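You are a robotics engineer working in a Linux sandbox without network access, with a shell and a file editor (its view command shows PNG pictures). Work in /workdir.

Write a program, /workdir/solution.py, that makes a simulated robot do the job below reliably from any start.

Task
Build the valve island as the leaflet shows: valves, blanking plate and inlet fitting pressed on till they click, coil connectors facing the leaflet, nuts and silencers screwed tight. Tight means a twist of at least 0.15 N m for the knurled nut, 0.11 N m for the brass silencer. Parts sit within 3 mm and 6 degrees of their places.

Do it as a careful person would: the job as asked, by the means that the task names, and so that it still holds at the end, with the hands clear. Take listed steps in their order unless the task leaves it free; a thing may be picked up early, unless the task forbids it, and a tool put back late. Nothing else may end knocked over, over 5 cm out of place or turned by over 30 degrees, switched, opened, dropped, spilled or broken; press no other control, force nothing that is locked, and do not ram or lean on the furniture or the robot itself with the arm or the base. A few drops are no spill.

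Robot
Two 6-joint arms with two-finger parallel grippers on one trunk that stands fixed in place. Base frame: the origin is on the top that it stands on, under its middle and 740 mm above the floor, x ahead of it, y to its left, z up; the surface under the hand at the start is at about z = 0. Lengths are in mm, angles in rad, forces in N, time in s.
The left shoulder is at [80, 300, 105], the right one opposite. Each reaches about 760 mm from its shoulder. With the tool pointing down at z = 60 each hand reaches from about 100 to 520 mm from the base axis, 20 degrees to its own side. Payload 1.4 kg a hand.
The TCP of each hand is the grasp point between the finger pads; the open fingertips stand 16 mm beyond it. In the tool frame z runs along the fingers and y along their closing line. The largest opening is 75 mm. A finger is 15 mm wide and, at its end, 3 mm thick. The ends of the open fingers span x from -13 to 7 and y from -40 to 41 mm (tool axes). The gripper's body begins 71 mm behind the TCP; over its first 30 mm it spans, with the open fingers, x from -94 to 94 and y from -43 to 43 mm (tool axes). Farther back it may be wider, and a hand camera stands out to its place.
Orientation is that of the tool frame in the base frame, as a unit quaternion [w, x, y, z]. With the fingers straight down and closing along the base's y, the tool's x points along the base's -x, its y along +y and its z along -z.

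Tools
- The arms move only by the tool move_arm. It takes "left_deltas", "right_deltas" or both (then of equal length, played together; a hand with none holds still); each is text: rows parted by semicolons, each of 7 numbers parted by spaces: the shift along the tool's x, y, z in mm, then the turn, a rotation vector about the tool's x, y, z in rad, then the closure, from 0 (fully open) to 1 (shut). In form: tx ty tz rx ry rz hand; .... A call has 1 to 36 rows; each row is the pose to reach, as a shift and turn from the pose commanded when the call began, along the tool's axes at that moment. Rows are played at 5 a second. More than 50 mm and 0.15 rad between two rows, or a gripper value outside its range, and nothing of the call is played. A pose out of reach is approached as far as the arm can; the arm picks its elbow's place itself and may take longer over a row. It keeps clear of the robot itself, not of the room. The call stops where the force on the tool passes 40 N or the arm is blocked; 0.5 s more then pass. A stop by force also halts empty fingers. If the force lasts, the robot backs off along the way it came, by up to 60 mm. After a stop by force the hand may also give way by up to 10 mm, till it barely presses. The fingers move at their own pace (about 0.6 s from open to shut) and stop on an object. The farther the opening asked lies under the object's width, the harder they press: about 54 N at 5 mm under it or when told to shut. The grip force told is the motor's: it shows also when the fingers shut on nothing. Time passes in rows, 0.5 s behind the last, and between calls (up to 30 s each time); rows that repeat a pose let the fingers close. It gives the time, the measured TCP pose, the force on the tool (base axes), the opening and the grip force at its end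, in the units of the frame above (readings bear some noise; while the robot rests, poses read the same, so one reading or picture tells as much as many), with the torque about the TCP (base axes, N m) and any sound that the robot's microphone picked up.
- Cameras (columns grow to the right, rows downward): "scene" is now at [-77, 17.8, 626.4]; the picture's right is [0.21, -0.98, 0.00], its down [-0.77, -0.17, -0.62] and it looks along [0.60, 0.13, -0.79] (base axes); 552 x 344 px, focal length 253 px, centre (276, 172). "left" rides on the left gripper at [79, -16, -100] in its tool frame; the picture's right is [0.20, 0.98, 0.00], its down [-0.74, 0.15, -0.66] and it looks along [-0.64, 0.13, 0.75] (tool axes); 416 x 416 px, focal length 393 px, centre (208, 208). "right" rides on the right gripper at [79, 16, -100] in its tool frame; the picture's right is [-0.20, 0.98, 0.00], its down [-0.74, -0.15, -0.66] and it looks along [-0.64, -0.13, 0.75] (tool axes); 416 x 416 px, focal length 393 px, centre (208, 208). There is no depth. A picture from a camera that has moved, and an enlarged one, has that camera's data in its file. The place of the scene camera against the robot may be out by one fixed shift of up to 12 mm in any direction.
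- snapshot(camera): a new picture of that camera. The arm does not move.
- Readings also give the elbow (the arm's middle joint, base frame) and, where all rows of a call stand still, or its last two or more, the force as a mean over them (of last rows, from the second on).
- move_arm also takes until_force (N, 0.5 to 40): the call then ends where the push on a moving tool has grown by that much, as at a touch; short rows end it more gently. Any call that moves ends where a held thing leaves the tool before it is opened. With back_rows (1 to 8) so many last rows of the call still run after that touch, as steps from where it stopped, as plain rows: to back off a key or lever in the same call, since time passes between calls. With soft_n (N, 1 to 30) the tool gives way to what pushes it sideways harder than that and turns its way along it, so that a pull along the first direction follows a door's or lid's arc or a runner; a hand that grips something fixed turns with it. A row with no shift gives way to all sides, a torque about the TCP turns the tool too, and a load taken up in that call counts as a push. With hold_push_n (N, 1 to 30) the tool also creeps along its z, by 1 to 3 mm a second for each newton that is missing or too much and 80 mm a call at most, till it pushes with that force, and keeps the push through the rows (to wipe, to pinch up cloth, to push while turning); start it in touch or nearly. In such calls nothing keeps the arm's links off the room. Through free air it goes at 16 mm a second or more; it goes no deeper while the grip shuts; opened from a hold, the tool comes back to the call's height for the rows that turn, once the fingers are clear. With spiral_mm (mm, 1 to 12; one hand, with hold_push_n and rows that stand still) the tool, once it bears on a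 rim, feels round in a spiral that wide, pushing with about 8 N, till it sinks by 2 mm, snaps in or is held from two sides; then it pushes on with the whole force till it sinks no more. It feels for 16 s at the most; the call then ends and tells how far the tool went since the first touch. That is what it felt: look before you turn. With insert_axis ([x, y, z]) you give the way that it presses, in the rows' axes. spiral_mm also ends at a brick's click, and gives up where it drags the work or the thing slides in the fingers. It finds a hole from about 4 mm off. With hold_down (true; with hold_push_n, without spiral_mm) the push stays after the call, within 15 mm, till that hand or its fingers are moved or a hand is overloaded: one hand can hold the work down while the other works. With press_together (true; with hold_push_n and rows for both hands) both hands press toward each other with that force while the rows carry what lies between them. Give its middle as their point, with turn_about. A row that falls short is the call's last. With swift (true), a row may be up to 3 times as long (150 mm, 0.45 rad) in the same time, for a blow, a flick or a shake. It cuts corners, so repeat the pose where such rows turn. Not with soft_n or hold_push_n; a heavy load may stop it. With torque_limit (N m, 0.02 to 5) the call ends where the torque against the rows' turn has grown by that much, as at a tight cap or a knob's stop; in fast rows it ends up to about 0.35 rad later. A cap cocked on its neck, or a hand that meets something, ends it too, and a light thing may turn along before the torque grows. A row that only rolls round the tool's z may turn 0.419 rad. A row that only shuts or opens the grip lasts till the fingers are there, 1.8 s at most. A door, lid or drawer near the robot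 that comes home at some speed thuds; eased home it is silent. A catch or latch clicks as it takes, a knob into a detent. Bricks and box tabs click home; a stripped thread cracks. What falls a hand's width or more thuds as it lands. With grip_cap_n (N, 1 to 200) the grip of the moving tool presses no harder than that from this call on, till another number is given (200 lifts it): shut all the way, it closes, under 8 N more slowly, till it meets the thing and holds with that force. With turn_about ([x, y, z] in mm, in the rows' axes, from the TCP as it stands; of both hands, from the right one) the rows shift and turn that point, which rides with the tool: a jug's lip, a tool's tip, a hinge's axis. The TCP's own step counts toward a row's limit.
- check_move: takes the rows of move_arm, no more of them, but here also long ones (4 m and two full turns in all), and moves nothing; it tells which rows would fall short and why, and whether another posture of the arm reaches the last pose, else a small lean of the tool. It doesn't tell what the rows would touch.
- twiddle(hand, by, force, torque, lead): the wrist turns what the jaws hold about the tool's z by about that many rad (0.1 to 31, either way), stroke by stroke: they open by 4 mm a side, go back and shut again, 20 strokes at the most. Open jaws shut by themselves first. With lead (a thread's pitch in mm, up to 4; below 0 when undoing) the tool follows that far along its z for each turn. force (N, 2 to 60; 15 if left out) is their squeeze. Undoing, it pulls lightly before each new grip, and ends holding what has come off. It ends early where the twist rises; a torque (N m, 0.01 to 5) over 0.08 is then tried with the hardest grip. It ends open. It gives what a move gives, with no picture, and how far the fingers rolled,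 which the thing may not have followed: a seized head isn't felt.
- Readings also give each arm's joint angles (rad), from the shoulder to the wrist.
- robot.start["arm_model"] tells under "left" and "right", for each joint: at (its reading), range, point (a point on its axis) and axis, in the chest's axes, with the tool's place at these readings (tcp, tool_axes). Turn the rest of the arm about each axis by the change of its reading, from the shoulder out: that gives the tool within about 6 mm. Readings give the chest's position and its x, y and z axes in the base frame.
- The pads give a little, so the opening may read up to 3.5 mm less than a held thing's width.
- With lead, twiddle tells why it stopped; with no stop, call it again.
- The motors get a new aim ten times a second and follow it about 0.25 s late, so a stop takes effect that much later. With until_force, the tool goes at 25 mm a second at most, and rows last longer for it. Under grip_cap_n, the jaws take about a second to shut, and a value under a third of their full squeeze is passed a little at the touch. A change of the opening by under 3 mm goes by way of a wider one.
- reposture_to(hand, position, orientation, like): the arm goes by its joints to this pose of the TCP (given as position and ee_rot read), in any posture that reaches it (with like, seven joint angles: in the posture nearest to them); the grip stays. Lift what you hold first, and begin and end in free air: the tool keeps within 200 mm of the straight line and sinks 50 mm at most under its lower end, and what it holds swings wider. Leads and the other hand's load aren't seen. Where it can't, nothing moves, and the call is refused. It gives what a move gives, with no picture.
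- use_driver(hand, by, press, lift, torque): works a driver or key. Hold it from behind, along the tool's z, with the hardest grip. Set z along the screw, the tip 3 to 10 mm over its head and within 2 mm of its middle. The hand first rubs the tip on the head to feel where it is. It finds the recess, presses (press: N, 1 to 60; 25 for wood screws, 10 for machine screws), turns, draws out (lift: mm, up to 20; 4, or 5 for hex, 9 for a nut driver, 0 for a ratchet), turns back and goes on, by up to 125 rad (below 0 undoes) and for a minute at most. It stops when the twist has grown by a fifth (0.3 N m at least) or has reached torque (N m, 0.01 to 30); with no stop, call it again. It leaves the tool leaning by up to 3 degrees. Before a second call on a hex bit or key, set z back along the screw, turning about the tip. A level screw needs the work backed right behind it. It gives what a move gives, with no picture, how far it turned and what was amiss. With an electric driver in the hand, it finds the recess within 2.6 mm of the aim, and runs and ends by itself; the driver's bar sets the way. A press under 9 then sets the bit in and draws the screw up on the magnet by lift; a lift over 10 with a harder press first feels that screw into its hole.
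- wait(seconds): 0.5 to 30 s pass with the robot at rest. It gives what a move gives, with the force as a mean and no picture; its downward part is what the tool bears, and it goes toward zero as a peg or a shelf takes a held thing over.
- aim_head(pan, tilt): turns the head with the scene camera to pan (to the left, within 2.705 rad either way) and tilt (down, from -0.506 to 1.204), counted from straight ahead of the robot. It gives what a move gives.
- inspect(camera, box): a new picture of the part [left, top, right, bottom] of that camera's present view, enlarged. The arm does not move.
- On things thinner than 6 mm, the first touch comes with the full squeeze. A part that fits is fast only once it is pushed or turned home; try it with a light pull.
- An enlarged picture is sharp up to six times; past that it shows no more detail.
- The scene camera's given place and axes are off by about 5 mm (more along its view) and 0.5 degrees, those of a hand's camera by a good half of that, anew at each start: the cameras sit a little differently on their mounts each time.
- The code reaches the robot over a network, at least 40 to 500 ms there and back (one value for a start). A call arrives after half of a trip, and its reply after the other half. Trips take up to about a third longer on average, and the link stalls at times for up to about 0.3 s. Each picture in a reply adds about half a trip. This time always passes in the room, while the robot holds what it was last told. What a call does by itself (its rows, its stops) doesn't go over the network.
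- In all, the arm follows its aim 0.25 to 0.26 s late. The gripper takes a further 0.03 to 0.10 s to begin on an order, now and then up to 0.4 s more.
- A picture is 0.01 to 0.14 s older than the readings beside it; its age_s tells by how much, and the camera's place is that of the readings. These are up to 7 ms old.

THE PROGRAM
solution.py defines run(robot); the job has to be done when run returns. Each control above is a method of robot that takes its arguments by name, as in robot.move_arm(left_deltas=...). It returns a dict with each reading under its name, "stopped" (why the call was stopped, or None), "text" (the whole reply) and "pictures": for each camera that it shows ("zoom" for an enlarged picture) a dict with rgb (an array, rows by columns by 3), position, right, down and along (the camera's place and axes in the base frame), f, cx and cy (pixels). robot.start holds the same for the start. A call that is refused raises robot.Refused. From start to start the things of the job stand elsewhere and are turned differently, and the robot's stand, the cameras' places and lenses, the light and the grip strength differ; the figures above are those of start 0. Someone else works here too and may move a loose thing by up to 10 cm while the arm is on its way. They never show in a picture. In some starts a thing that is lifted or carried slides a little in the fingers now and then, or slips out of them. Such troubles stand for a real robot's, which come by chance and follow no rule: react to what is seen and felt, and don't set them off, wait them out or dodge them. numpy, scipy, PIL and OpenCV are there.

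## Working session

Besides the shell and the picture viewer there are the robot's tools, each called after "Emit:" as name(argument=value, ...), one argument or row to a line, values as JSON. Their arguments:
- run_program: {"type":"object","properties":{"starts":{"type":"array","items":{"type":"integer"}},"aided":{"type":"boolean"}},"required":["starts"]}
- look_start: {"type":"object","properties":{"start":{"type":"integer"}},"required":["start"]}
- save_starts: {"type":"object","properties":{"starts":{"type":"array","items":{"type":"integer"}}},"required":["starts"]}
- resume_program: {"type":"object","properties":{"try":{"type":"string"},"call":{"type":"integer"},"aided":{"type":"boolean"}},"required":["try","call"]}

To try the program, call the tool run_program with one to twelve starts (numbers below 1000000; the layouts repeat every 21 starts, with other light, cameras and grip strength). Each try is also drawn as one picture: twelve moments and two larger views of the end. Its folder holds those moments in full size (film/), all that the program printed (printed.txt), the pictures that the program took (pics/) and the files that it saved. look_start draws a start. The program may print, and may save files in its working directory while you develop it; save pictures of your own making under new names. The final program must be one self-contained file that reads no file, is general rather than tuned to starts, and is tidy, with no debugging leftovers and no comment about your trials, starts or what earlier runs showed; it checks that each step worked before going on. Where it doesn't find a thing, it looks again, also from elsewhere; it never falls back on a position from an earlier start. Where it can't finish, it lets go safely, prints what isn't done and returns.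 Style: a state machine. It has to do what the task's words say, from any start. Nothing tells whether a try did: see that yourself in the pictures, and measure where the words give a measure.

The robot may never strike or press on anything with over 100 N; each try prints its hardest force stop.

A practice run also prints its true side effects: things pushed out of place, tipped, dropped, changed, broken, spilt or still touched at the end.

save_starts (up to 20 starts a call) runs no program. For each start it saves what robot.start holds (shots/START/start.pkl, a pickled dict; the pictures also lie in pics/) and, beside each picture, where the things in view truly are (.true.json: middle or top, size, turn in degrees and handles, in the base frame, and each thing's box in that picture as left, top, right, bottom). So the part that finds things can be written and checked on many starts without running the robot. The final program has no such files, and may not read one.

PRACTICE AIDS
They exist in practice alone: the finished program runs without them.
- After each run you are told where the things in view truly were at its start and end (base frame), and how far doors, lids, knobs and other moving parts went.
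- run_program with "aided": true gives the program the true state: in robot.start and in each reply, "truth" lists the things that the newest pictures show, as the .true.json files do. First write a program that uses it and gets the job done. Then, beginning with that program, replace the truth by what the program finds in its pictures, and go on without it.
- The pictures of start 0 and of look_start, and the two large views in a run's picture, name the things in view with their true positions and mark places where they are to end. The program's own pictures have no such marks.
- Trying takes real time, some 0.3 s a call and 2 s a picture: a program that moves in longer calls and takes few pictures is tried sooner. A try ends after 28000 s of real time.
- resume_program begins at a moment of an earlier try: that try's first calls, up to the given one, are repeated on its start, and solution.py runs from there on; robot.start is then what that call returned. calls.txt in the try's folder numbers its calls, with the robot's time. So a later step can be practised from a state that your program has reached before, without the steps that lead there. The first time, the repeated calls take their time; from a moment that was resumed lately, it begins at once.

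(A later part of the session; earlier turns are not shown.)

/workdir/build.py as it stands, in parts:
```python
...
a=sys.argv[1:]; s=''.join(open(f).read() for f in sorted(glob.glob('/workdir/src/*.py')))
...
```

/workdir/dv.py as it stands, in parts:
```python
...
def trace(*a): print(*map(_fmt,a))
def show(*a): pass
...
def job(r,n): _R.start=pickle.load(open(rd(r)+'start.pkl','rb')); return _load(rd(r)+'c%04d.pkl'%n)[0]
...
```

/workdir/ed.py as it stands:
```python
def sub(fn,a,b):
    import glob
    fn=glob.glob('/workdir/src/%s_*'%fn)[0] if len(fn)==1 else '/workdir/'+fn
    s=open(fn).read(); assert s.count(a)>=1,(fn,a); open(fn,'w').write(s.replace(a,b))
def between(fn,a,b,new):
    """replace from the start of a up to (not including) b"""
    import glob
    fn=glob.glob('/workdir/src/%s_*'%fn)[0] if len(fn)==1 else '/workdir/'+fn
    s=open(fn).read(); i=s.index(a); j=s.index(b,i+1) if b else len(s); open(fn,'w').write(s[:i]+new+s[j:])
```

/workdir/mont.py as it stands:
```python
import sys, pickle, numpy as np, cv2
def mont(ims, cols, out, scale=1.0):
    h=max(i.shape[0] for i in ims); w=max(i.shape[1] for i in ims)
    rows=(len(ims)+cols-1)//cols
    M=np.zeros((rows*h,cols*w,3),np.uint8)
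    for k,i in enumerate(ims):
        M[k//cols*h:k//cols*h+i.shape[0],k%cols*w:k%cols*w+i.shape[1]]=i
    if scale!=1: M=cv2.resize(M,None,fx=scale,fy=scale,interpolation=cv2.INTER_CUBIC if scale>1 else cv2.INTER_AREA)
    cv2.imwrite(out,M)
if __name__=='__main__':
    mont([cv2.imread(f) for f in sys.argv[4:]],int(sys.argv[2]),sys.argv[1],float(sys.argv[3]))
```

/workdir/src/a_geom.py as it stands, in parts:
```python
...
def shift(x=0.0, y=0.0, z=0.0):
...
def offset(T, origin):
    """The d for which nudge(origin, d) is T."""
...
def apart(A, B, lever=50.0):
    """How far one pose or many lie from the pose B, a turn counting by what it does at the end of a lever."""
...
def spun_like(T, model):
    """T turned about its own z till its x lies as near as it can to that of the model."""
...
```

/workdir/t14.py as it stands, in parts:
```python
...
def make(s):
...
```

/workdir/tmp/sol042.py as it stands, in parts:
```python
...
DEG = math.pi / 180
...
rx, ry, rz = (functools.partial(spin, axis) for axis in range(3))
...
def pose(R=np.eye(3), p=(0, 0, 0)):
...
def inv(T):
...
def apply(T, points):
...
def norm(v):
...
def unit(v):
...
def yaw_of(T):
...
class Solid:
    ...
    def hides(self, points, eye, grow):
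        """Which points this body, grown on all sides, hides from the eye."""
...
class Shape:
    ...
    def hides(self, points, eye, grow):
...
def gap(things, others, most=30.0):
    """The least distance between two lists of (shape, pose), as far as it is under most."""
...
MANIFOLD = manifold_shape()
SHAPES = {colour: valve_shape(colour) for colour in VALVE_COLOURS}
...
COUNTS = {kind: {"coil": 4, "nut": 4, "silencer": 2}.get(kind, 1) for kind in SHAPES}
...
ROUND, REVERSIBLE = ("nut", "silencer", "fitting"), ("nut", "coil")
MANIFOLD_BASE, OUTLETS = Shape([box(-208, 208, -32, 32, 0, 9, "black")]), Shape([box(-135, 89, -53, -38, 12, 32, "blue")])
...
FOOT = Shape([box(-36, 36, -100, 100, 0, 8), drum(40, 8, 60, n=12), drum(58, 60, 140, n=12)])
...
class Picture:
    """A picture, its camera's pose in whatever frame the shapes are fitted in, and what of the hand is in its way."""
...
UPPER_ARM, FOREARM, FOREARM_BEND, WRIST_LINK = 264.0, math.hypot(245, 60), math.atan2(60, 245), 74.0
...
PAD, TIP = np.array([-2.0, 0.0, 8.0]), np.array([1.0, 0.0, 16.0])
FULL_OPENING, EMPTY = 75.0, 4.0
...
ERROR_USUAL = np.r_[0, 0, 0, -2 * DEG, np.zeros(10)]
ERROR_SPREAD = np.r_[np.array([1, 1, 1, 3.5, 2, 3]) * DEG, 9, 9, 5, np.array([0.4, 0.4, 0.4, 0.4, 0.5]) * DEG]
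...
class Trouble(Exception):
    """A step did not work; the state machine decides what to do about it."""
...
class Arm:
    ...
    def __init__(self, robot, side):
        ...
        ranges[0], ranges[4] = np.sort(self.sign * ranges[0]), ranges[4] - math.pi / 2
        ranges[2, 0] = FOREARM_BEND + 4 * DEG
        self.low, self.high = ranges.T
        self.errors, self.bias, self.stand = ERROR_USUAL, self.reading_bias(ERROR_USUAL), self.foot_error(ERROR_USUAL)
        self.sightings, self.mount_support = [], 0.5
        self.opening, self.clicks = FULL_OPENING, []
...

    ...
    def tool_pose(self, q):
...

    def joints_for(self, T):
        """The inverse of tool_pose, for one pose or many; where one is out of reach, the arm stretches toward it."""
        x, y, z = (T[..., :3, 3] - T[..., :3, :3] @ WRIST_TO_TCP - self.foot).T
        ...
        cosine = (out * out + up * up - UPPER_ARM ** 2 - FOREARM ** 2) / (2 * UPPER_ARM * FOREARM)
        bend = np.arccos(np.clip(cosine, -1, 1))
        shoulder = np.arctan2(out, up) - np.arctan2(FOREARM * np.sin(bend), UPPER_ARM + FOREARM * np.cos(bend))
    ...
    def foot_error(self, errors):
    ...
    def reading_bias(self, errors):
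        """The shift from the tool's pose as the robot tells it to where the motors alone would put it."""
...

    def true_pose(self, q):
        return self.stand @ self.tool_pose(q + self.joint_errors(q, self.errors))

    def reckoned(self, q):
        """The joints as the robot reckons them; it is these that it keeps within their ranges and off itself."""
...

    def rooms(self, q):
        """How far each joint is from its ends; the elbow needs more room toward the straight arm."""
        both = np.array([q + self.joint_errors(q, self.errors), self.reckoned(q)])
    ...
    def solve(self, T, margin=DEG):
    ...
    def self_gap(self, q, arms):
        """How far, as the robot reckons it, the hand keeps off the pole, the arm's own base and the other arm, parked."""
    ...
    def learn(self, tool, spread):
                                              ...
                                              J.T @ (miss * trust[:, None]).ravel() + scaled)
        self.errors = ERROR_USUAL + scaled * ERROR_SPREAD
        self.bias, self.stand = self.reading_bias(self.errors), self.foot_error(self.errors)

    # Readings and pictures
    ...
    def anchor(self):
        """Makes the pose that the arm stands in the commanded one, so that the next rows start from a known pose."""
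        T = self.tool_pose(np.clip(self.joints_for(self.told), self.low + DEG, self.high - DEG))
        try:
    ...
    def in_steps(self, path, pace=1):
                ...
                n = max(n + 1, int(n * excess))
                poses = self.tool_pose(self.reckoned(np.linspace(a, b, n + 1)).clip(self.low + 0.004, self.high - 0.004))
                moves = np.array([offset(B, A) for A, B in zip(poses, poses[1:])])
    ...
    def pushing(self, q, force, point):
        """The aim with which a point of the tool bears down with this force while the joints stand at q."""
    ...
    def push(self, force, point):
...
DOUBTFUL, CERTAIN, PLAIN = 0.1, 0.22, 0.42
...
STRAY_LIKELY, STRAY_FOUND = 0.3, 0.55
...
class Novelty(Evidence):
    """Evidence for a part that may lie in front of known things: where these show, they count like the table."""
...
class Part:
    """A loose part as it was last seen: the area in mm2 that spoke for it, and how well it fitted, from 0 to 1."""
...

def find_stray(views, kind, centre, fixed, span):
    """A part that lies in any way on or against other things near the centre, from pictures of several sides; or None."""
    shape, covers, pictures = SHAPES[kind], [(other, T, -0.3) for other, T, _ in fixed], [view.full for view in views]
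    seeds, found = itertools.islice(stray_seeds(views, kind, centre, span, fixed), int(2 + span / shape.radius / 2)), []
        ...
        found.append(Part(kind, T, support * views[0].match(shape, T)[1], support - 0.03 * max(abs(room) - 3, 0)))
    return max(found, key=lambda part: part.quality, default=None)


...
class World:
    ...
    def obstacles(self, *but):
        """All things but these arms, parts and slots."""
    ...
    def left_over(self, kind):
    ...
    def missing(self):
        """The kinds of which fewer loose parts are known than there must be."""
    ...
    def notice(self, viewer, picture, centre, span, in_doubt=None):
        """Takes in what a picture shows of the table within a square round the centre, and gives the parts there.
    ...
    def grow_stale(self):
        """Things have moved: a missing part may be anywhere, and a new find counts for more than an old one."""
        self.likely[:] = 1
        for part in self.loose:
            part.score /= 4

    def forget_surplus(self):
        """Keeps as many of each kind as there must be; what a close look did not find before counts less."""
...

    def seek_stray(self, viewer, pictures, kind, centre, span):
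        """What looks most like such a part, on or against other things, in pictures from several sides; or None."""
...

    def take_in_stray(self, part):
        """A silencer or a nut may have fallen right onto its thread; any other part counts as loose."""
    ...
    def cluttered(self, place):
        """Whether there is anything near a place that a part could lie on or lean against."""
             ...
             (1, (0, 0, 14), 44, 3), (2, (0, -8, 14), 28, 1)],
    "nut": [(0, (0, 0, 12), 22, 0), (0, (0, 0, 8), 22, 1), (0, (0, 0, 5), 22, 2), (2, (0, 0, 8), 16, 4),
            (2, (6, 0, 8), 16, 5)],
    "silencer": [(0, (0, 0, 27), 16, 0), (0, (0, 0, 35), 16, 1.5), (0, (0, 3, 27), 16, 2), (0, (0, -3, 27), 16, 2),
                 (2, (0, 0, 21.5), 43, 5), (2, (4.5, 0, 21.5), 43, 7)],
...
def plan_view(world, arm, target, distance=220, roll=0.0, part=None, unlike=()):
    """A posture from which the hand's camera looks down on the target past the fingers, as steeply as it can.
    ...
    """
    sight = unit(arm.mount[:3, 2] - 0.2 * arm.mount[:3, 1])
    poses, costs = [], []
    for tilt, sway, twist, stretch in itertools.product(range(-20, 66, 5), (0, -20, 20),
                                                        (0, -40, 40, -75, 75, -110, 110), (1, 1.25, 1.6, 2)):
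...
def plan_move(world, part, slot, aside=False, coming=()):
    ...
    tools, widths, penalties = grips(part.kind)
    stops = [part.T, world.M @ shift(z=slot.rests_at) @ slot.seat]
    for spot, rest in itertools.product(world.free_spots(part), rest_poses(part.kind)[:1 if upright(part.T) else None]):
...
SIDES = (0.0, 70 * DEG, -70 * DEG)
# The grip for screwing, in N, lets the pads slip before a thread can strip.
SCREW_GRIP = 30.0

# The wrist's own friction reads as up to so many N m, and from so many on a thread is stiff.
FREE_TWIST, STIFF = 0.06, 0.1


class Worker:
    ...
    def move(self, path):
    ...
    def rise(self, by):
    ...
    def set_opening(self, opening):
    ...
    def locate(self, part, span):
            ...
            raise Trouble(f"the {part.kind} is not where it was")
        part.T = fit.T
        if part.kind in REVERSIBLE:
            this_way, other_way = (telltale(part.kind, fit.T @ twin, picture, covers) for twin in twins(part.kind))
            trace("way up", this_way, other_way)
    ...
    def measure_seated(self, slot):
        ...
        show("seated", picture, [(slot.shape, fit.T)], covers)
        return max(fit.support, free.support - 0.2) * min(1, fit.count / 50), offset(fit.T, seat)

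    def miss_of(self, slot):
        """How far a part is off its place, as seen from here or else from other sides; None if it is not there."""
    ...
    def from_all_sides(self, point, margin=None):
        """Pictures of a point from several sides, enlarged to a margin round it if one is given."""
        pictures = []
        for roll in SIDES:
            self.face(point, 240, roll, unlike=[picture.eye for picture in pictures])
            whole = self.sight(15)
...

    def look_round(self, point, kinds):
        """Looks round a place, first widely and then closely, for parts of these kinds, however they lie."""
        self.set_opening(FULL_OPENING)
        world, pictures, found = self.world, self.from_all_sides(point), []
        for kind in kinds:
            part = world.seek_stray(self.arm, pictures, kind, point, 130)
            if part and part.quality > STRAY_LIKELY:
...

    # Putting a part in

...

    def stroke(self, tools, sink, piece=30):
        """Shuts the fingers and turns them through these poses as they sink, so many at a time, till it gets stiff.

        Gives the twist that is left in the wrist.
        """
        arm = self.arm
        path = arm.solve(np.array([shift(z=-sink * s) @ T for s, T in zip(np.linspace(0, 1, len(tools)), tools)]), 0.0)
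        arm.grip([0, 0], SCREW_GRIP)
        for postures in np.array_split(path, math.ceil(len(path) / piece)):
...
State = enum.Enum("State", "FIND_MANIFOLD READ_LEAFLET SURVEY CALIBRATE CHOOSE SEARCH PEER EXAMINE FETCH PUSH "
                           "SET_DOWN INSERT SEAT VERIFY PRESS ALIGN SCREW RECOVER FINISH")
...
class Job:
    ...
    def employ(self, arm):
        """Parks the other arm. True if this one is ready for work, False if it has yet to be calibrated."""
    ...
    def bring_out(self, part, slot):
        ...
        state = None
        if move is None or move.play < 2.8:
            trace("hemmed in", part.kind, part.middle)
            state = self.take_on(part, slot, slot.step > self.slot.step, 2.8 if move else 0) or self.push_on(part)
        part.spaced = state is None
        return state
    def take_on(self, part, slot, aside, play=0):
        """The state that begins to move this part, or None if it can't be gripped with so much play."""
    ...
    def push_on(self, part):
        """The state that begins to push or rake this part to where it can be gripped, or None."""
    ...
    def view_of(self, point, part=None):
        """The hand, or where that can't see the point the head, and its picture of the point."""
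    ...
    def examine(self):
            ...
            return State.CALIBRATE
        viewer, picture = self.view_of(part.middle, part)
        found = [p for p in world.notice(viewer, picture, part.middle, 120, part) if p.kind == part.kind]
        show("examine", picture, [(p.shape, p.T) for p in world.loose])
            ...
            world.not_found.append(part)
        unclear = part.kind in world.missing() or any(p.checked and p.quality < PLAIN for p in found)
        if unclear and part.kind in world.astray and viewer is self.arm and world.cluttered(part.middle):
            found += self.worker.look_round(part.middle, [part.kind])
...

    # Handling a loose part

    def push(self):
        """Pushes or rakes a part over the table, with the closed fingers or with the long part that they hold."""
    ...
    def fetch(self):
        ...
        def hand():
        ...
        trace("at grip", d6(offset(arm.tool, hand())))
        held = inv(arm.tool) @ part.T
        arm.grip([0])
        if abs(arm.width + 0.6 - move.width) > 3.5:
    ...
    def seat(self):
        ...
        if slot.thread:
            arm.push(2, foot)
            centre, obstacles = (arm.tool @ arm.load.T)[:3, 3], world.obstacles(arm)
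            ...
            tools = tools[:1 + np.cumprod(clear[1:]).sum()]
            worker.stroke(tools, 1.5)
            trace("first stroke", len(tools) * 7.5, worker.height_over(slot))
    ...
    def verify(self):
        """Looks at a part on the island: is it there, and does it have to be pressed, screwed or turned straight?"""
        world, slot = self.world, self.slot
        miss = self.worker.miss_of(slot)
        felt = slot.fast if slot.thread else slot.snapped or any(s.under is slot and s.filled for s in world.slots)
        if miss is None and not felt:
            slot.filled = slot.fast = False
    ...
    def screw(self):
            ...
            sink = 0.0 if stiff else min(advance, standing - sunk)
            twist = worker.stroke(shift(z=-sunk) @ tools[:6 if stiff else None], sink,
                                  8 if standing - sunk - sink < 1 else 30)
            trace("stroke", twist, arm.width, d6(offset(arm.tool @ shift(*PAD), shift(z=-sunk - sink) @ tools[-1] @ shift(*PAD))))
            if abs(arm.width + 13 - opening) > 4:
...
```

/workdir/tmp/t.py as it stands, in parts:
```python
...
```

View /workdir/tmp/a.png

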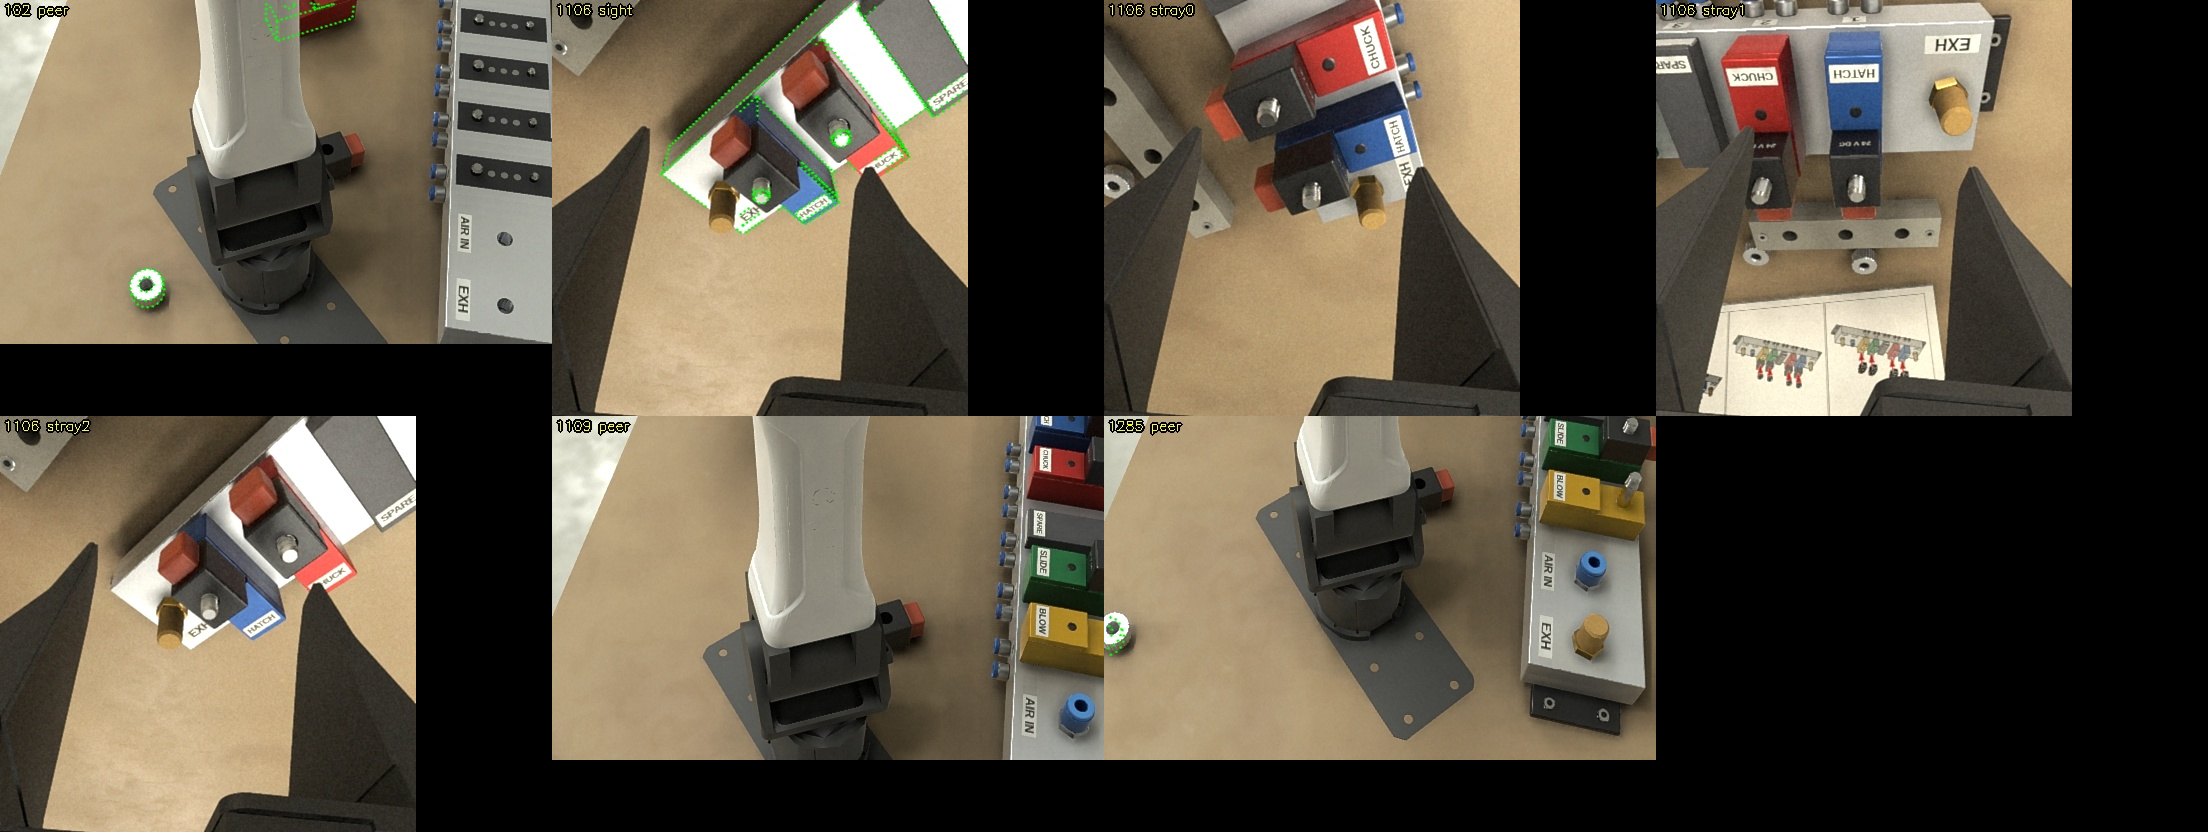

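```bash
cd /workdir; cat > tmp/q.py <<'E'
exec(open("dv.py").read())
J=job('042_start142',974); W=J.world; L,R=W.arms
def pv(a,p):
    try:
        q=plan_view(W,a,np.array(p,float)); eye=apply(a.true_pose(q),a.mount[:3,3])
        hid=any(s.hides(apply(inv(T),[p]),apply(inv(T),eye),-1)[0] for s,T,_ in W.obstacles(a))
        return '%d/%d%s'%(norm(eye-p),math.asin((eye-p)[2]/norm(eye-p))/DEG,'H'*int(hid))
    except Trouble: return '-'
L.told=inv(L.bias)@L.tool_pose(L.home)
for b in (-130,-90,-45,20,60,100):
    print(b,[ (r,pv(L,L.foot+rz(b*DEG)@[r,0,10]),pv(R,L.foot+rz(b*DEG)@[r,0,10])) for r in (70,100,120,140,170)])
E
./py tmp/q.py; TO=200 ./dall 16; cat dry.py | head -60
```

```text
-130 [(70, '-', '275/41'), (100, '-', '275/39'), (120, '219/82', '275/44'), (140, '219/60', '275/44'), (170, '275/57', '275/48')]
-90 [(70, '-', '352/45'), (100, '219/77', '275/50'), (120, '219/77', '275/50'), (140, '219/60', '275/50'), (170, '219/80', '275/48')]
-45 [(70, '-', '275/35'), (100, '219/65', '275/45'), (120, '220/60', '275/49'), (140, '274/56H', '275/45H'), (170, '274/60H', '275/50H')]
20 [(70, '-', '352/30'), (100, '219/72', '352/30'), (120, '219/77', '352/30'), (140, '219/77', '352/25'), (170, '219/80', '352/30')]
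60 [(70, '-', '352/29'), (100, '219/65', '440/29'), (120, '219/77', '440/29'), (140, '219/65', '440/29'), (170, '220/60', '440/24')]
100 [(70, '-', '440/24'), (100, '219/77', '440/20'), (120, '219/77', '440/29H'), (140, '219/65', '440/32'), (170, '220/60', '439/44')]
16 102s done 11 moves 17 HEAD PUSH:fit@466/t56/64r [97] gre0s SEARCH
"""decision logic over the layouts with the skills stubbed out"""
from t14 import *
exec(open('top.py').read())
def checkpoint(*a): pass
def trace(*a):
    if a[0]=='TROUBLE': OUT.append('!!'+str(a[1])); J.patience-=60+100*bool(os.environ.get('ONE')); cv2.imwrite('tmp/stuck%d.png'%S,label(top(J.world,J.part.middle,220,.8),'%d %s %d'%(S,J.part.kind,norm(J.part.middle-J.world.arms[0].foot))))
import dev; dev.checkpoint=checkpoint; dev.trace=trace
def put(A,q): A.told=A.commanded=inv(A.bias)@A.tool_pose(q)
Arm.picture=lambda *a:None
Arm.permits=lambda *a,**k:True
def travel(w,goal):
    global GOAL; GOAL=goal
    r=plan_route(w.arm,goal,w.world.obstacles(w.arm)); put(w.arm,goal)
Worker.set_opening=lambda *a:None; Worker.travel=travel; Worker.move=lambda w,p:put(w.arm,p[-1])
class Dry(Job):
    def calibrate(j): j.arm.calibrated=True; OUT.append('CAL'); return State.CHOOSE
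    def examine(j):
        W,p=j.world,j.part; arm=min(W.arms,key=lambda a:abs(norm(p.middle-a.foot)-330)-150*(a is j.arm))
        if not j.employ(arm): return State.CALIBRATE
        j.view_of(p.middle,p); p.checked=True; return State.CHOOSE
    def fetch(j):
        m,p,A=j.move,j.part,j.arm; T=m.source@m.grip; g=A.self_gap(A.postures(T)[0],j.world.arms)
        OUT.append(p.kind[:3]+'%s%d%s%s%s'%('' if A is j.world.arms[0] else 'O',round(-math.asin(T[2,0])/DEG),'w' if m.width>40 else 's' if m.width<10 else '','(%.0f)'%m.play if m.play<3.5 else '','<%d>'%g if g<20 else '')+('' if m.final else '>'))
        A.width=m.width+10; j.worker.approach(T,max(T[2,3],apply(p.T,p.shape.corners)[:,2].max())+22-T[2,3])
        j.world.loose.remove(p); A.load=Part(p.kind,inv(m.grip),1,1); put(A,A.above(T,[25])[0])
        return State.PUSH if j.pushed else State.INSERT if m.final else State.SET_DOWN
    def set_down(j):
        j.worker.approach(j.move.target@j.move.grip,14); j.arm.load=None; j.worker.rise(60)
        j.part.T=j.move.target; j.part.spaced=True; j.world.loose.append(j.part); return State.EXAMINE
    def insert(j):
        s=j.slot; j.worker.approach(j.move.target@j.move.grip,s.meets_at-s.rests_at+12); j.arm.load=None; j.worker.rise(40)
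        if s.thread:
            r=plan_strokes(j.arm,apply(j.world.M@s.seat,(s.thread.grip_height+s.rests_at)*UP),s.rests_at,HOLDS[s.kind][0][2]+13,j.world.obstacles(j.arm,*[x for x in j.world.slots if x.seat[0,3]==s.seat[0,3]]))
            if len(r)<17: OUT.append('[%d]'%(len(r)*7.5-7.5))
        s.filled=True; v=s.under.under if s.kind=='nut' else s
        if v.clicks:
            t0=time.time(); T,c,o=plan_press(j.world,j.arm,v,j.world.M@v.seat); j.arm.width=o; j.worker.approach(T,9); j.worker.rise(55)
            if os.environ.get('P'): OUT.append('P%d/%d/%.0f/%.1fs'%(o,-math.asin(T[2,0])/DEG,clearance(j.arm,j.arm.postures(T)[0],j.world.obstacles(j.arm,v),o),time.time()-t0))
        s.filled=s.fast=s.done=True; return State.CHOOSE
    def push(j):
        A,p=j.arm,j.pushed; d=plan_push(A,p,j.world.obstacles(p,A),*((j.move.width,[(A.load.shape,A.load.T)]) if A.load else ()))
        OUT.append('PUSH:%s@%d/t%d/%d%s'%(p.kind[:3],norm(p.middle-A.foot),math.acos(-d.tool[2,2])/DEG+.5,norm(d.step),'r'*int(d.riding)))
        A.width=A.width if A.load else 0; j.worker.approach(d.tool,50)
        p.T=shift(*d.step)@p.T; put(A,A.above(shift(*d.step)@d.tool,[70])[0]); return State.SET_DOWN if A.load else State.CHOOSE
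    def search(j): OUT.append('SEARCH'); return None
    def recover(j): j.arm.load=None; return State.CHOOSE
    def finish(j): return None
for S in map(int,sys.argv[1:]):
    W=make(S); OUT=[]; t0=time.time(); J=Dry.__new__(Dry); J.world=W; J.head=type('H',(),{'picture':lambda *a:OUT.append('HEAD')})(); J.worker=Worker(W.arms[0],W); J.robot=type('R',(),{'Refused':KeyError})
    J.slot=J.part=J.move=J.pushed=None; J.most_done,J.patience,J.searches,J.peers_left=0,PATIENCE,0,0; W.arms[0].calibrated=True
    for A in W.arms:
        q=A.q; A.errors=ERROR_USUAL.copy(); A.errors[3]=float(os.environ.get('J4',-2))*DEG; A.bias=A.reading_bias(A.errors); A.home=A.swung_out if A is W.arms[0] else A.drawn_in; put(A,A.home)
    for p in W.loose: p.checked=p.spaced=False
    J.run(State.CHOOSE)
    print(S,'%.0fs'%(time.time()-t0),'done',J.most_done,'moves',len(OUT),' '.join(o for o in OUT if os.environ.get('ALL') or not re.fullmatch(r'[a-z]{3}-?\d+>?',o)),flush=True)
```

```bash
cd /workdir; cat t14.py | head -40; cat > tmp/q.py <<'E'
from t14 import *
for S in range(20):
    W=make(S)
    if len(W.loose)<16: print(S,[k for k in SHAPES for _ in range(COUNTS[k]-sum(p.kind==k for p in W.loose))], W.arms[0].side)
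E
./py tmp/q.py; ls runs | grep -E "^0(39|4)" | sed 's/.*start//' | awk '{print $1%21}' | sort -n | uniq | tr '\n' ' '; tail -2 runs/040_start100/printed.txt; grep -c SEAT runs/040_start100/log.txt
```

```text
from dev import *
LL=pickle.load(open('tmp/LL.pkl','rb'))
def make(s):
    D=survey(s); M=D['M']; dz=shift(z=-M[2,3]); M=dz@M
    for p in [D['man']]+[p for _,p in D['tiles']]: p.camera=dz@p.camera
    class r: start=pickle.load(open('shots/%d/start.pkl'%s,'rb'))
    arms=[Arm(r,h) for h in('left','right')]
    for A,q in zip(arms,D['q']): A.told=A.commanded=inv(A.bias)@A.tool_pose(q)
    W=World(sorted(arms,key=lambda a:norm(a.foot-M[:3,3]))); W.M=M=pose(rz(yaw_of(M)),M[:3,3]); L=LL[s]
    W.fixtures+=[(MANIFOLD,M,4),(MANIFOLD_BASE,M,4),(RACK,find_rack(D['man'],M) if find_rack(D['man'],M) is not None else M@shift(-97,122),4),(EASEL,pose(rz(yaw_of(L)),L[:3,3]*[1,1,0]),8)]
    W.slots=island_slots(('blue','red','plate','green','yellow'))
    fn='tmp/W%d.pkl'%s
    if os.path.exists(fn): W.loose,W.bare=pickle.load(open(fn,'rb'))
    else:
        tab=table_colour(D['man'],M)
        for (x,y),p in D['tiles']:
            c=apply(M,[x,y,0]); W.notice(type('H',(),{'table':tab}),p,c,112); p._tones=None
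        W.forget_surplus(); pickle.dump((W.loose,W.bare),open(fn,'wb'))
    return W
def handle(W,p,slot,until_grip=False):
    txt=p.kind[:3]+':'; A=W.arms[0]
    for i in range(6):
        m=plan_move(W,p,slot)
        if m is None:
            txt+='NONE(%d)'%norm(p.middle-A.foot); ob=W.obstacles(p,A); d=plan_push(A,p,ob)
            if d is None:
                r=plan_rake(W,A,p)
                if r is None: return txt+'!!!'
                d=plan_push(A,p,ob,r[1].width,[(r[0].shape,inv(r[1].grip))]); txt+='R'+r[0].kind[:3]+'%d'%d.contact[2]
            txt+='S%d/%d/%d%s'%(math.acos(-d.tool[2,2])/DEG+.5,A.postures(d.tool)[0][5]/DEG,norm(d.step),'r'*int(d.riding)); p.T=shift(*d.step)@p.T; continue
        if until_grip: break
        T=m.source@m.grip; pl=m.play
        txt+='%s%d%s%s'%('m' if m.arm is A else 'O',round(-math.asin(T[2,0])/DEG),'w' if m.width>40 else '','(%.0f)'%pl if pl<4 else '')
        g=m.arm.self_gap(m.arm.postures(T)[0],W.arms[1:]); txt+='<%d>'%g if g<30 else ''
        if m.final: break
        p.T=m.target
    return txt
if __name__=='__main__':
  for s in map(int,sys.argv[1:]):
    W=make(s); out=[]; t0=time.time()
1 ['nut'] left
2 ['nut', 'nut'] right
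6 ['blue', 'green', 'yellow', 'plate', 'nut'] left
16 ['coil'] left
0 1 2 3 4 5 6 8 9 10 11 12 13 14 15 16 17 18 19 4
```

```bash
cd /workdir; grep -n "def spun_like" -A8 src/a_geom.py; grep -n "def apart" -A6 src/a_geom.py; cat > tmp/e.py <<'E'
from ed import *
# A: elbow
sub('e','''        ranges[2, 0] = FOREARM_BEND + 4 * DEG
        self.low, self.high = ranges.T
        self.errors, self.bias, self.stand = ERROR_USUAL, self.reading_bias(ERROR_USUAL), self.foot_error(ERROR_USUAL)
''','''        self.low, self.high = ranges.T
        self.assume(ERROR_USUAL)
''')
sub('e','''    def joints_for(self, T):
''','''    def joints_for(self, T, least_bend=0.0):
''')
sub('e','np.clip(cosine, -1, 1))','np.clip(cosine, -1, math.cos(least_bend)))')
sub('e','''    def true_pose(self, q):
''','''    def assume(self, errors):
        """Near the straight arm the readings part from the hand, and the sooner the greater their bias is."""
        self.errors, self.bias, self.stand = errors, self.reading_bias(errors), self.foot_error(errors)
        self.low[2] = FOREARM_BEND + math.hypot(10 * DEG, math.sqrt(norm(self.bias[:3, 3]) / 200))

    def true_pose(self, q):
''')
sub('e','''    def rooms(self, q):
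''','''    def within_range(self, T, margin):
        """The poses nearest to these at which all joints keep a margin to their ends."""
        low, high = self.low + margin, self.high - margin
        return self.tool_pose(self.joints_for(T, low[2] - FOREARM_BEND).clip(low, high))

    def rooms(self, q):
''')
sub('e','''        self.errors = ERROR_USUAL + scaled * ERROR_SPREAD
        self.bias, self.stand = self.reading_bias(self.errors), self.foot_error(self.errors)
''','''        self.assume(ERROR_USUAL + scaled * ERROR_SPREAD)
''')
sub('e','T = self.tool_pose(np.clip(self.joints_for(self.told), self.low + DEG, self.high - DEG))','T = self.within_range(self.told, DEG)')
sub('e','poses = self.tool_pose(self.reckoned(np.linspace(a, b, n + 1)).clip(self.low + 0.004, self.high - 0.004))','poses = self.within_range(inv(self.bias) @ self.tool_pose(np.linspace(a, b, n + 1)), 0.004)')
# B: fetch
sub('k','''        held = inv(arm.tool) @ part.T
''','''        if apart(arm.tool, hand()) > 10:
            raise Trouble(f"the fingers don't get round the {part.kind}")
        held = inv(arm.tool) @ part.T
''')
# C
sub('k','''        world, slot = self.world, self.slot
        miss = self.worker.miss_of(slot)
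''','''        world, slot = self.world, self.slot
        self.employ(world.arms[0])
        miss = self.worker.miss_of(slot)
''')
# D
sub('k','''        if move is None or move.play < 2.8:
            trace("hemmed in", part.kind, part.middle)
            state = self.take_on(part, slot, slot.step > self.slot.step, 2.8 if move else 0) or self.push_on(part)
''','''        if move is None or move.play < 2.8 or gap([(part.shape, part.T)], [(MANIFOLD, world.M)]) < 12:
            trace("hemmed in", part.kind, part.middle)
            state = self.take_on(part, slot, slot.step > self.slot.step, 2.8 if move else 0) or self.push_on(part)
''')
# E
sub('i','''    "nut": [(0, (0, 0, 12), 22, 0), (0, (0, 0, 8), 22, 1), (0, (0, 0, 5), 22, 2), (2, (0, 0, 8), 16, 4),
            (2, (6, 0, 8), 16, 5)],
''','''    "nut": [(0, (0, 0, 12), 22, 0), (0, (0, 0, 8), 22, 1), (0, (0, 0, 5), 22, 2), (0, (0, 4, 12), 22, 2),
            (0, (0, -4, 12), 22, 2), (2, (0, 0, 8), 16, 4), (2, (6, 0, 8), 16, 5)],
''')
sub('i','''    stops = [part.T, world.M @''','''    square = part.kind in ROUND and abs(part.T[2, 2]) > 0.9
    stops = [spun_like(part.T, world.M) if square else part.T, world.M @''')
# F
sub('j','''    def stroke(self, tools, sink, piece=30):
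        """Shuts the fingers and turns them through these poses as they sink, so many at a time, till it gets stiff.

        Gives the twist that is left in the wrist.
        """
        arm = self.arm
        path = arm.solve(np.array([shift(z=-sink * s) @ T for s, T in zip(np.linspace(0, 1, len(tools)), tools)]), 0.0)
''','''    def stroke(self, tools, sink, force, piece=30):
        """Shuts the fingers and turns them through these poses, so many at a time, till it gets stiff.

        They sink by so much on the way, and bear down with this force. Gives the twist that is left in the wrist.
        """
        arm = self.arm
        path = arm.solve(np.array([shift(z=-sink * s) @ T for s, T in zip(np.linspace(0, 1, len(tools)), tools)]), 0.0)
        path = np.array([arm.pushing(q, force, PAD) for q in path])
''')
sub('j','''SCREW_GRIP = 30.0
''','''SCREW_GRIP = 30.0

# Till its thread has taken, a part is held down with so many N.
STARTING_PUSH = 3.0
''')
sub('k','worker.stroke(tools, 1.5)','worker.stroke(tools, 1, STARTING_PUSH)')
sub('k','arm.push(2, foot)','arm.push(STARTING_PUSH, foot)')
sub('k','''            twist = worker.stroke(shift(z=-sunk) @ tools[:6 if stiff else None], sink,
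                                  8 if standing - sunk - sink < 1 else 30)
''','''            starting, ending = standing - sunk > thread.length - 0.6 and not stiff, standing - sunk - sink < 1
            twist = worker.stroke(shift(z=-sunk) @ tools[:6 if stiff else None], sink, STARTING_PUSH * starting,
                                  8 if ending else 30)
''')
# G
sub('j','''        return max(fit.support, free.support - 0.2) * min(1, fit.count / 50), offset(fit.T, seat)
''','''        miss = offset(fit.T, seat)
        return max(fit.support, free.support - 0.2) * min(1, fit.count / 50) * (miss[2] < slot.meets_at + 2.5), miss
''')
# I
sub('j','''        part.T = fit.T
        if part.kind in REVERSIBLE:
''','''        part.T = fit.T
        if part.kind == "coil" or part.kind == "nut" and not part.stray:
''')
sub('k','''        unclear = part.kind in world.missing() or any(p.checked and p.quality < PLAIN for p in found)
''','''        qualities = [p.quality for p in found if p.checked]
        unclear = max(qualities) < PLAIN if qualities else part.kind in world.missing()
''')
E
./py tmp/e.py; python3 build.py; cat > tmp/q.py <<'E'
exec(open("dv.py").read())
J=job('042_start142',974); W=J.world; L,R=W.arms
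def pv(a,p):
    try:
        q=plan_view(W,a,np.array(p,float)); eye=apply(a.true_pose(q),a.mount[:3,3])
        hid=any(s.hides(apply(inv(T),[p]),apply(inv(T),eye),-1)[0] for s,T,_ in W.obstacles(a)+[(FOOT,shift(*a.foot),0)])
        return '%d/%d%s g%d r%d'%(norm(eye-p),math.asin((eye-p)[2]/norm(eye-p))/DEG,'H'*int(hid),a.self_gap(q,W.arms),q[5]/DEG)
    except Trouble: return '-'
for b in (-130,-90,-45,20,60,100):
    print(b,[ (r,pv(L,L.foot+rz(b*DEG)@[r,0,10])) for r in (85,100,110,120,140)])
E
./py tmp/q.py
```

```text
110:def spun_like(T, model):
111-    """T turned about its own z till its x lies as near as it can to that of the model."""
112-    return T @ pose(rz(yaw_of(inv(T) @ model)))
113-
114-
115-def align(a, b):
116-    """The least rotation that takes the unit vector a to b."""
117-    axis = np.cross(a, b)
118-    return rot(unit(axis) * math.atan2(norm(axis), a @ b))
104:def apart(A, B, lever=50.0):
105-    """How far one pose or many lie from the pose B, a turn counting by what it does at the end of a lever."""
106-    turned = 3 - np.sum(A[..., :3, :3] * B[:3, :3], (-1, -2))
107-    return np.sqrt(norm(A[..., :3, 3] - B[:3, 3]) ** 2 + lever ** 2 * np.abs(turned))
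108-
109-
110-def spun_like(T, model):
-130 [(85, '-'), (100, '-'), (110, '219/65 g31 r-36'), (120, '219/82 g38 r42'), (140, '219/60 g45 r-68')]
-90 [(85, '-'), (100, '219/77 g20 r-39'), (110, '219/77 g31 r-41'), (120, '219/77 g37 r-43'), (140, '219/60 g45 r-68')]
-45 [(85, '-'), (100, '219/65 g14 r-37'), (110, '219/63 g15 r-37'), (120, '220/60 g14 r-36'), (140, '274/56H g27 r-83')]
20 [(85, '-'), (100, '219/72 g12 r34'), (110, '219/77 g22 r-44'), (120, '219/77 g32 r-46'), (140, '219/77 g43 r-48')]
60 [(85, '-'), (100, '219/65 g15 r-40'), (110, '219/77 g25 r-45'), (120, '219/77 g36 r-46'), (140, '219/65 g45 r-40')]
100 [(85, '-'), (100, '219/77 g22 r-42'), (110, '219/77 g32 r-44'), (120, '219/77 g39 r-45'), (140, '219/65 g45 r-40')]
```

```bash
cd /workdir; cat tstray.py; cat > tmp/e.py <<'E'
from ed import *
sub('i','''    sight = unit(arm.mount[:3, 2] - 0.2 * arm.mount[:3, 1])
    poses, costs = [], []
''','''    sight, out = unit(arm.mount[:3, 2] - 0.2 * arm.mount[:3, 1]), (target - arm.foot) * [1, 1, 0]
    target, poses, costs = target + max(120 - norm(out), 0) * unit(out), [], []
''')
sub('g','''def find_stray(views, kind, centre, fixed, span):
    """A part that lies in any way on or against other things near the centre, from pictures of several sides; or None."""
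''','''def find_strays(views, kind, centre, fixed, span):
    """What may be a part that lies in any way on or against other things, from pictures of several sides; the best first."""
''')
sub('g','''    return max(found, key=lambda part: part.quality, default=None)
''','''    found.sort(key=lambda part: -part.quality)
    return [part for i, part in enumerate(found) if not any(map(part.overlaps, found[:i]))]
''')
between('h','    def seek_stray(','    def take_in_stray','''    def seek_strays(self, viewer, pictures, kind, centre, span):
        """What looks like such a part, on or against other things, in pictures from several sides; the best first."""
        fixed = self.fixtures + [(OUTLETS, self.M, 2)] + [(FOOT, shift(*arm.foot), 2) for arm in self.arms]
        fixed += [(s.shape, self.M @ s.seat, 2) for s in self.slots if s.filled]
        fixed += [(p.shape, p.T, 2) for p in self.loose if p.quality > (PLAIN if p.kind == kind else CERTAIN)]
        found = find_strays([Novelty(p, viewer.table, centre, fixed + p.covers) for p in pictures], kind, centre, fixed, span)
        trace("stray", kind, span, [(part.quality, part.middle, math.acos(part.T[2, 2]) / DEG) for part in found[:3]])
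        show("stray", pictures, [(part.shape, part.T) for part in found[:2]], (kind, centre, fixed, viewer.table, span))
        return found

''')
between('j','    def look_round(','    # Putting a part in','''    def look_closely(self, guess):
        """Looks closely, from several sides, at what may be a stray part. True if it is one."""
        world = self.world
        close_ups = self.from_all_sides(guess.middle, guess.shape.radius + 22)
        found = [p for p in world.seek_strays(self.arm, close_ups, guess.kind, guess.middle, 25) if p.quality > STRAY_FOUND]
        if found:
            world.take_in_stray(found[0])
        else:
            world.not_found.append(guess)
        return bool(found)

    def look_round(self, point, kinds):
        """Looks round a place for a part of one of these kinds, however it lies. True if there is one."""
        world, pictures = self.world, self.from_all_sides(point)
        guesses = [guess for kind in kinds for guess in world.seek_strays(self.arm, pictures, kind, point, 130)]
        guesses.sort(key=world.trust, reverse=True)
        return any(self.look_closely(guess) for guess in guesses[:3] if world.trust(guess) > STRAY_LIKELY)

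''')
sub('j','''        pictures = []
        for roll in SIDES:
''','''        self.set_opening(FULL_OPENING)
        pictures = []
        for roll in SIDES:
''')
between('h','    def forget_surplus','    def seek_strays','''    def trust(self, part):
        """A find counts less where a close look has found nothing before."""
        return part.quality / (1 + sum(map(part.overlaps, self.not_found)))

    def forget_surplus(self):
        """Keeps as many of each kind as there must be."""
        ranked = sorted(self.loose, key=self.trust, reverse=True)
        self.loose = [p for kind in SHAPES for p in [p for p in ranked if p.kind == kind][:self.left_over(kind)]]

''')
sub('h','''        self.likely[:] = 1
''','''        self.likely[:], self.not_found = 1, []
''')
between('k','''        viewer, picture = self.view_of(part.middle, part)
''','    # Handling a loose part','''        if part.stray:
            world.loose.remove(part)
            if self.worker.look_closely(part):
                return State.CHOOSE
        viewer, picture = self.view_of(part.middle, part)
        found = [p for p in world.notice(viewer, picture, part.middle, 120, part) if p.kind == part.kind]
        show("examine", picture, [(p.shape, p.T) for p in world.loose])
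        trace("examine", part.kind, [(p.quality, d6(offset(p.T, part.T))) for p in found])
        near = [p for p in found if norm(p.middle - part.middle) < 45]
        for p in near:
            p.checked, p.spaced = True, part.spaced
        unclear = all(p.quality < PLAIN for p in near) if near else part.kind in world.missing()
        if unclear and part.kind in world.astray and viewer is self.arm and world.cluttered(part.middle):
            if self.worker.look_round(part.middle, [part.kind]):
                return State.CHOOSE
        if not any(map(part.overlaps, found)):
            world.not_found.append(part)
        return State.SEARCH if part.kind in world.missing() and not found else State.CHOOSE

''')
E
./py tmp/e.py; python3 build.py; cat > tmp/q.py <<'E'
exec(open("dv.py").read())
import glob
for f in sorted(glob.glob('runs/042_start140/s[0-9]*.pkl')):
    R=_load(f); kind,centre,fixed,table,span=R['args']
    tr=np.array([327,242,72.])
    if norm((centre-tr)[:2])>span+10: continue
    pics=[]
    for d in R['pics']:
        p=Picture.__new__(Picture); p.rgb=cv2.imdecode(d['png'],1); p.f=d['f']; p.middle=d['middle']; p.camera=d['camera']; p.covers=d['covers']; p._tones=None; pics.append(p)
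    F=find_strays([Novelty(p,table,centre,fixed+p.covers) for p in pics],kind,centre,fixed,span)
    print(f[-9:],span,[('%.2f'%p.quality,int(norm(p.middle-tr))) for p in F])
E
./py tmp/q.py
```

```text
exec(open("dv.py").read())
from multiprocessing import Pool
key=sys.argv[1]
def one(f):
    d=_load(f); J=d['job']; W=J.world; kind=d['kind']; t=d['t']; c=np.array(t['centre']); ps=[pp(z) for z in d[key]]
    fixed = W.fixtures[:2]+[(RACK,W.M@shift(-100,125),2)]+W.fixtures[3:] + [(OUTLETS, W.M, 2)] + [(s.shape, W.M @ s.seat, 2) for s in W.slots if s.filled]+[(p.shape,p.T,2) for p in W.loose if p is not J.part and p.quality>CERTAIN]
    t0=time.process_time()
    s=find_stray([Novelty(p,J.arm.table,c,fixed+p.covers) for p in ps],kind,c,fixed,*([25 if key=='zooms' else 130] if len(sys.argv)>2 else []))
    txt='%s %s %.0fs '%(f[14:-4],kind,time.process_time()-t0)+(_fmt([s.quality,s.middle-c,int(math.acos(s.T[2,2])/DEG),t['tilt']]) if s else 'NONE')
    return txt,[label(overlay(p,[(s.shape,s.T)] if s else []),f[14:-4] if i==0 else '') for i,p in enumerate(ps)]
with Pool(2) as P: R=P.map(one,[f for f in sorted(glob.glob('runs/04*/d[01]*.pkl')) if re.search(os.environ.get('ONLY',''),f)],1)
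print('\n'.join(r[0] for r in R)); grid(sum((r[1] for r in R),[]),9 if len(R)>6 else 6,.45 if len(R)>6 else .6)Traceback (most recent call last):
  File "/workdir/tmp/q.py", line 10, in <module>
    F=find_strays([Novelty(p,table,centre,fixed+p.covers) for p in pics],kind,centre,fixed,span)
  File "/workdir/src/g_parts.py", line 322, in find_strays
    T = fit_edges(shape, T @ twin, pictures, [5, 5, 5, 0.15, 0.15, 0.15], covers, reach=4, rounds=7).T
        ~~~~~~~~~^^^^^^^^^^^^^^^^^^^^^^^^^^^^^^^^^^^^^^^^^^^^^^^^^^^^^^^^^^^^^^^^^^^^^^^^^^^^^^^^^^^
  File "/workdir/src/d_fit.py", line 127, in fit_edges
    points, ways = edge_points(shape, T, picture, covers)
                   ~~~~~~~~~~~^^^^^^^^^^^^^^^^^^^^^^^^^^^
  File "/workdir/src/d_fit.py", line 79, in edge_points
    keep = picture.shows(picture.project(apply(T, points)), 3)
  File "/workdir/src/d_fit.py", line 48, in shows
    return ((pixels >= margin) & (pixels <= self.size - 1 - margin)).all(-1)
                                            ^^^^^^^^^
AttributeError: 'Picture' object has no attribute 'size'
```

```bash
cd /workdir; sed -i 's/^        p=Picture.__new__.*/        pics.append(pp(d))/' tmp/q.py; ./py tmp/q.py
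```

```text
s1578.pkl 130 [('0.54', 54), ('0.49', 92), ('0.36', 57)]
s1670.pkl 130 [('0.70', 6), ('0.58', 84)]
s1682.pkl 25 [('0.74', 5)]
s1703.pkl 130 [('0.49', 82), ('0.38', 54)]
s1800.pkl 130 [('0.60', 84), ('0.15', 79)]
s1824.pkl 130 [('0.58', 53), ('0.38', 86), ('0.25', 95), ('-0.25', 100)]
s1848.pkl 130 [('0.36', 53), ('0.34', 138), ('0.32', 93)]
s2048.pkl 130 [('0.61', 50), ('0.60', 85)]
s2072.pkl 130 [('0.44', 90), ('0.31', 136), ('0.16', 56)]
```

```bash
cd /workdir; cat > tmp/q.py <<'E'
from t14 import *
exec(open("dv.py").read())
import glob
X={}
for S,run in ((1,'042_start127'),(2,'042_start128'),(6,'042_start132'),(16,'042_start142')):
    n=[int(l.split()[1]) for l in open('runs/%s/log.txt'%run) if l.startswith('==') and 'CHOOSE' in l][0]
    V=job(run,n).world; W=make(S)
    if S==16:
        p=min((p for p in V.loose if p.kind=='coil'),key=lambda p:norm(p.middle-[43,132,14])); print(p.middle,yaw_of(p.T)/DEG)
        V.loose.append(Part('coil',pose(rz(yaw_of(p.T)+(-105-72)*DEG),np.array([149,335,0])+(p.middle-[43,132,14])*[1,1,0]),1,1))
    X[S]=[(p.kind,inv(V.M)@p.T) for p in V.loose if min(norm(apply(W.M@inv(V.M),p.middle)-o.middle) for o in W.loose)>20]
    print(S,[(k,np.round(T[:2,3])) for k,T in X[S]])
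pickle.dump(X,open('tmp/hidden.pkl','wb'))
E
./py tmp/q.py; python3 - <<'E'
s=open('/workdir/t14.py').read()
s=s.replace("    return W\ndef handle","    W.loose+=[Part(k,M@T,1,1) for k,T in pickle.load(open('tmp/hidden.pkl','rb')).get(s,[])]\n    return W\ndef handle",1)
open('/workdir/t14.py','w').write(s)
s=open('/workdir/dry.py').read()
s=s.replace("A.bias=A.reading_bias(A.errors);","A.assume(A.errors);")
s=s.replace("j.arm.load=None; j.worker.rise(40)\n","j.arm.load=None; j.worker.rise(40); j.employ(j.world.arms[0])\n")
open('/workdir/dry.py','w').write(s)
E
(TO=400 J4=-6.3 ./dall > tmp/d6.txt; TO=400 J4=5 ./dall > tmp/d5.txt) > /dev/null 2>&1 &
sleep 560; cat tmp/d6.txt
```

```text
1 [('nut', array([103.,  52.]))]
2 [('nut', array([92., 51.])), ('nut', array([-73.,  50.]))]
6 [('blue', array([-326.,   22.])), ('green', array([-389.,  -74.])), ('yellow', array([-464.,   31.])), ('plate', array([-422.,  130.])), ('coil', array([ 384., -232.])), ('nut', array([-70.,  49.]))]
[ 40.55 129.8   13.91] 71.63271301361317
16 [('fitting', array([-56.,  87.])), ('coil', array([  58., -119.]))]
```

```bash
cd /workdir; for s in 142 144 145; do echo == $s; ./py tmp/t.py 042_start$s 0 3000 "yellow" | tail -5 | cut -c1-70; grep -E "heard|^== .* (SEAT|PRESS) .*valve" runs/042_start$s/log.txt | grep -v " on the " | cut -c1-36 | sed 's/ | .*//; s/heard: //; s/ valve.*//' | tr '\n' ' '; echo; done
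```

```text
== 142
513 yellow valve ((288.0, 501.0, 33.0), 30.0, 0)
526 yellow valve ((287.0, 500.0, 57.0), 30.0, 1)
530 yellow valve ((226.0, 240.0, 92.0), -134.0, 0)
535 yellow valve ((227.0, 241.0, 85.0), -135.0, 3)
555 yellow valve ((227.0, 240.0, 74.0), -135.0, 1)
  !331 snap   !332 pop   !343 snap   !417 snap == 455 t891 SEAT red   !456 snap   !551 snap == 552 t1058 SEAT yellow == 592 t1126 SEAT green   !597 snap == 635 t1198 SEAT blue   !638 snap 
== 144
742 yellow valve ((430.0, -233.0, 91.0), -45.0, 0)
749 yellow valve ((432.0, -233.0, 85.0), -45.0, 1)
760 yellow valve ((431.0, -233.0, 73.0), -45.0, 0)
1381 yellow valve ((431.0, -232.0, 73.0), -45.0, 1)
1439 yellow valve ((431.0, -233.0, 74.0), -46.0, 1)
  !571 snap   !609 snap == 669 t950 SEAT red   !672 snap   !718 snap == 719 t1012 SEAT green   !756 snap == 757 t1060 SEAT yellow == 846 t1184 SEAT blue   !849 snap   !1034 pop == 1041 t1426 PRESS blue   !1049 snap   !1065 pop == 1107 t1568 PRESS blue   !1117 snap   !1154 pop == 1161 t1632 PRESS red   !1171 snap   !1186 pop == 1222 t1769 PRESS red   !1234 snap 
== 145
127 yellow valve ((78.0, 100.0, 33.0), 160.0, 0)
451 yellow valve ((78.0, 102.0, 54.0), 160.0, 1)
455 yellow valve ((394.0, -193.0, 94.0), -45.0, 1)
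470 yellow valve ((396.0, -197.0, 85.0), -45.0, 1)
482 yellow valve ((395.0, -197.0, 74.0), -45.0, 1)
  !281 snap   !346 snap   !388 snap == 389 t626 SEAT green == 424 t670 SEAT red   !427 snap   !478 snap == 479 t747 SEAT yellow == 547 t841 SEAT blue   !550 snap   !772 pop == 779 t1136 PRESS blue   !788 snap   !803 pop   !826 snap   !827 pop   !833 snap   !837 pop == 849 t1287 PRESS blue   !856 snap   !894 pop == 901 t1356 PRESS red   !909 snap   !924 pop == 960 t1494 PRESS red   !967 snap 
```

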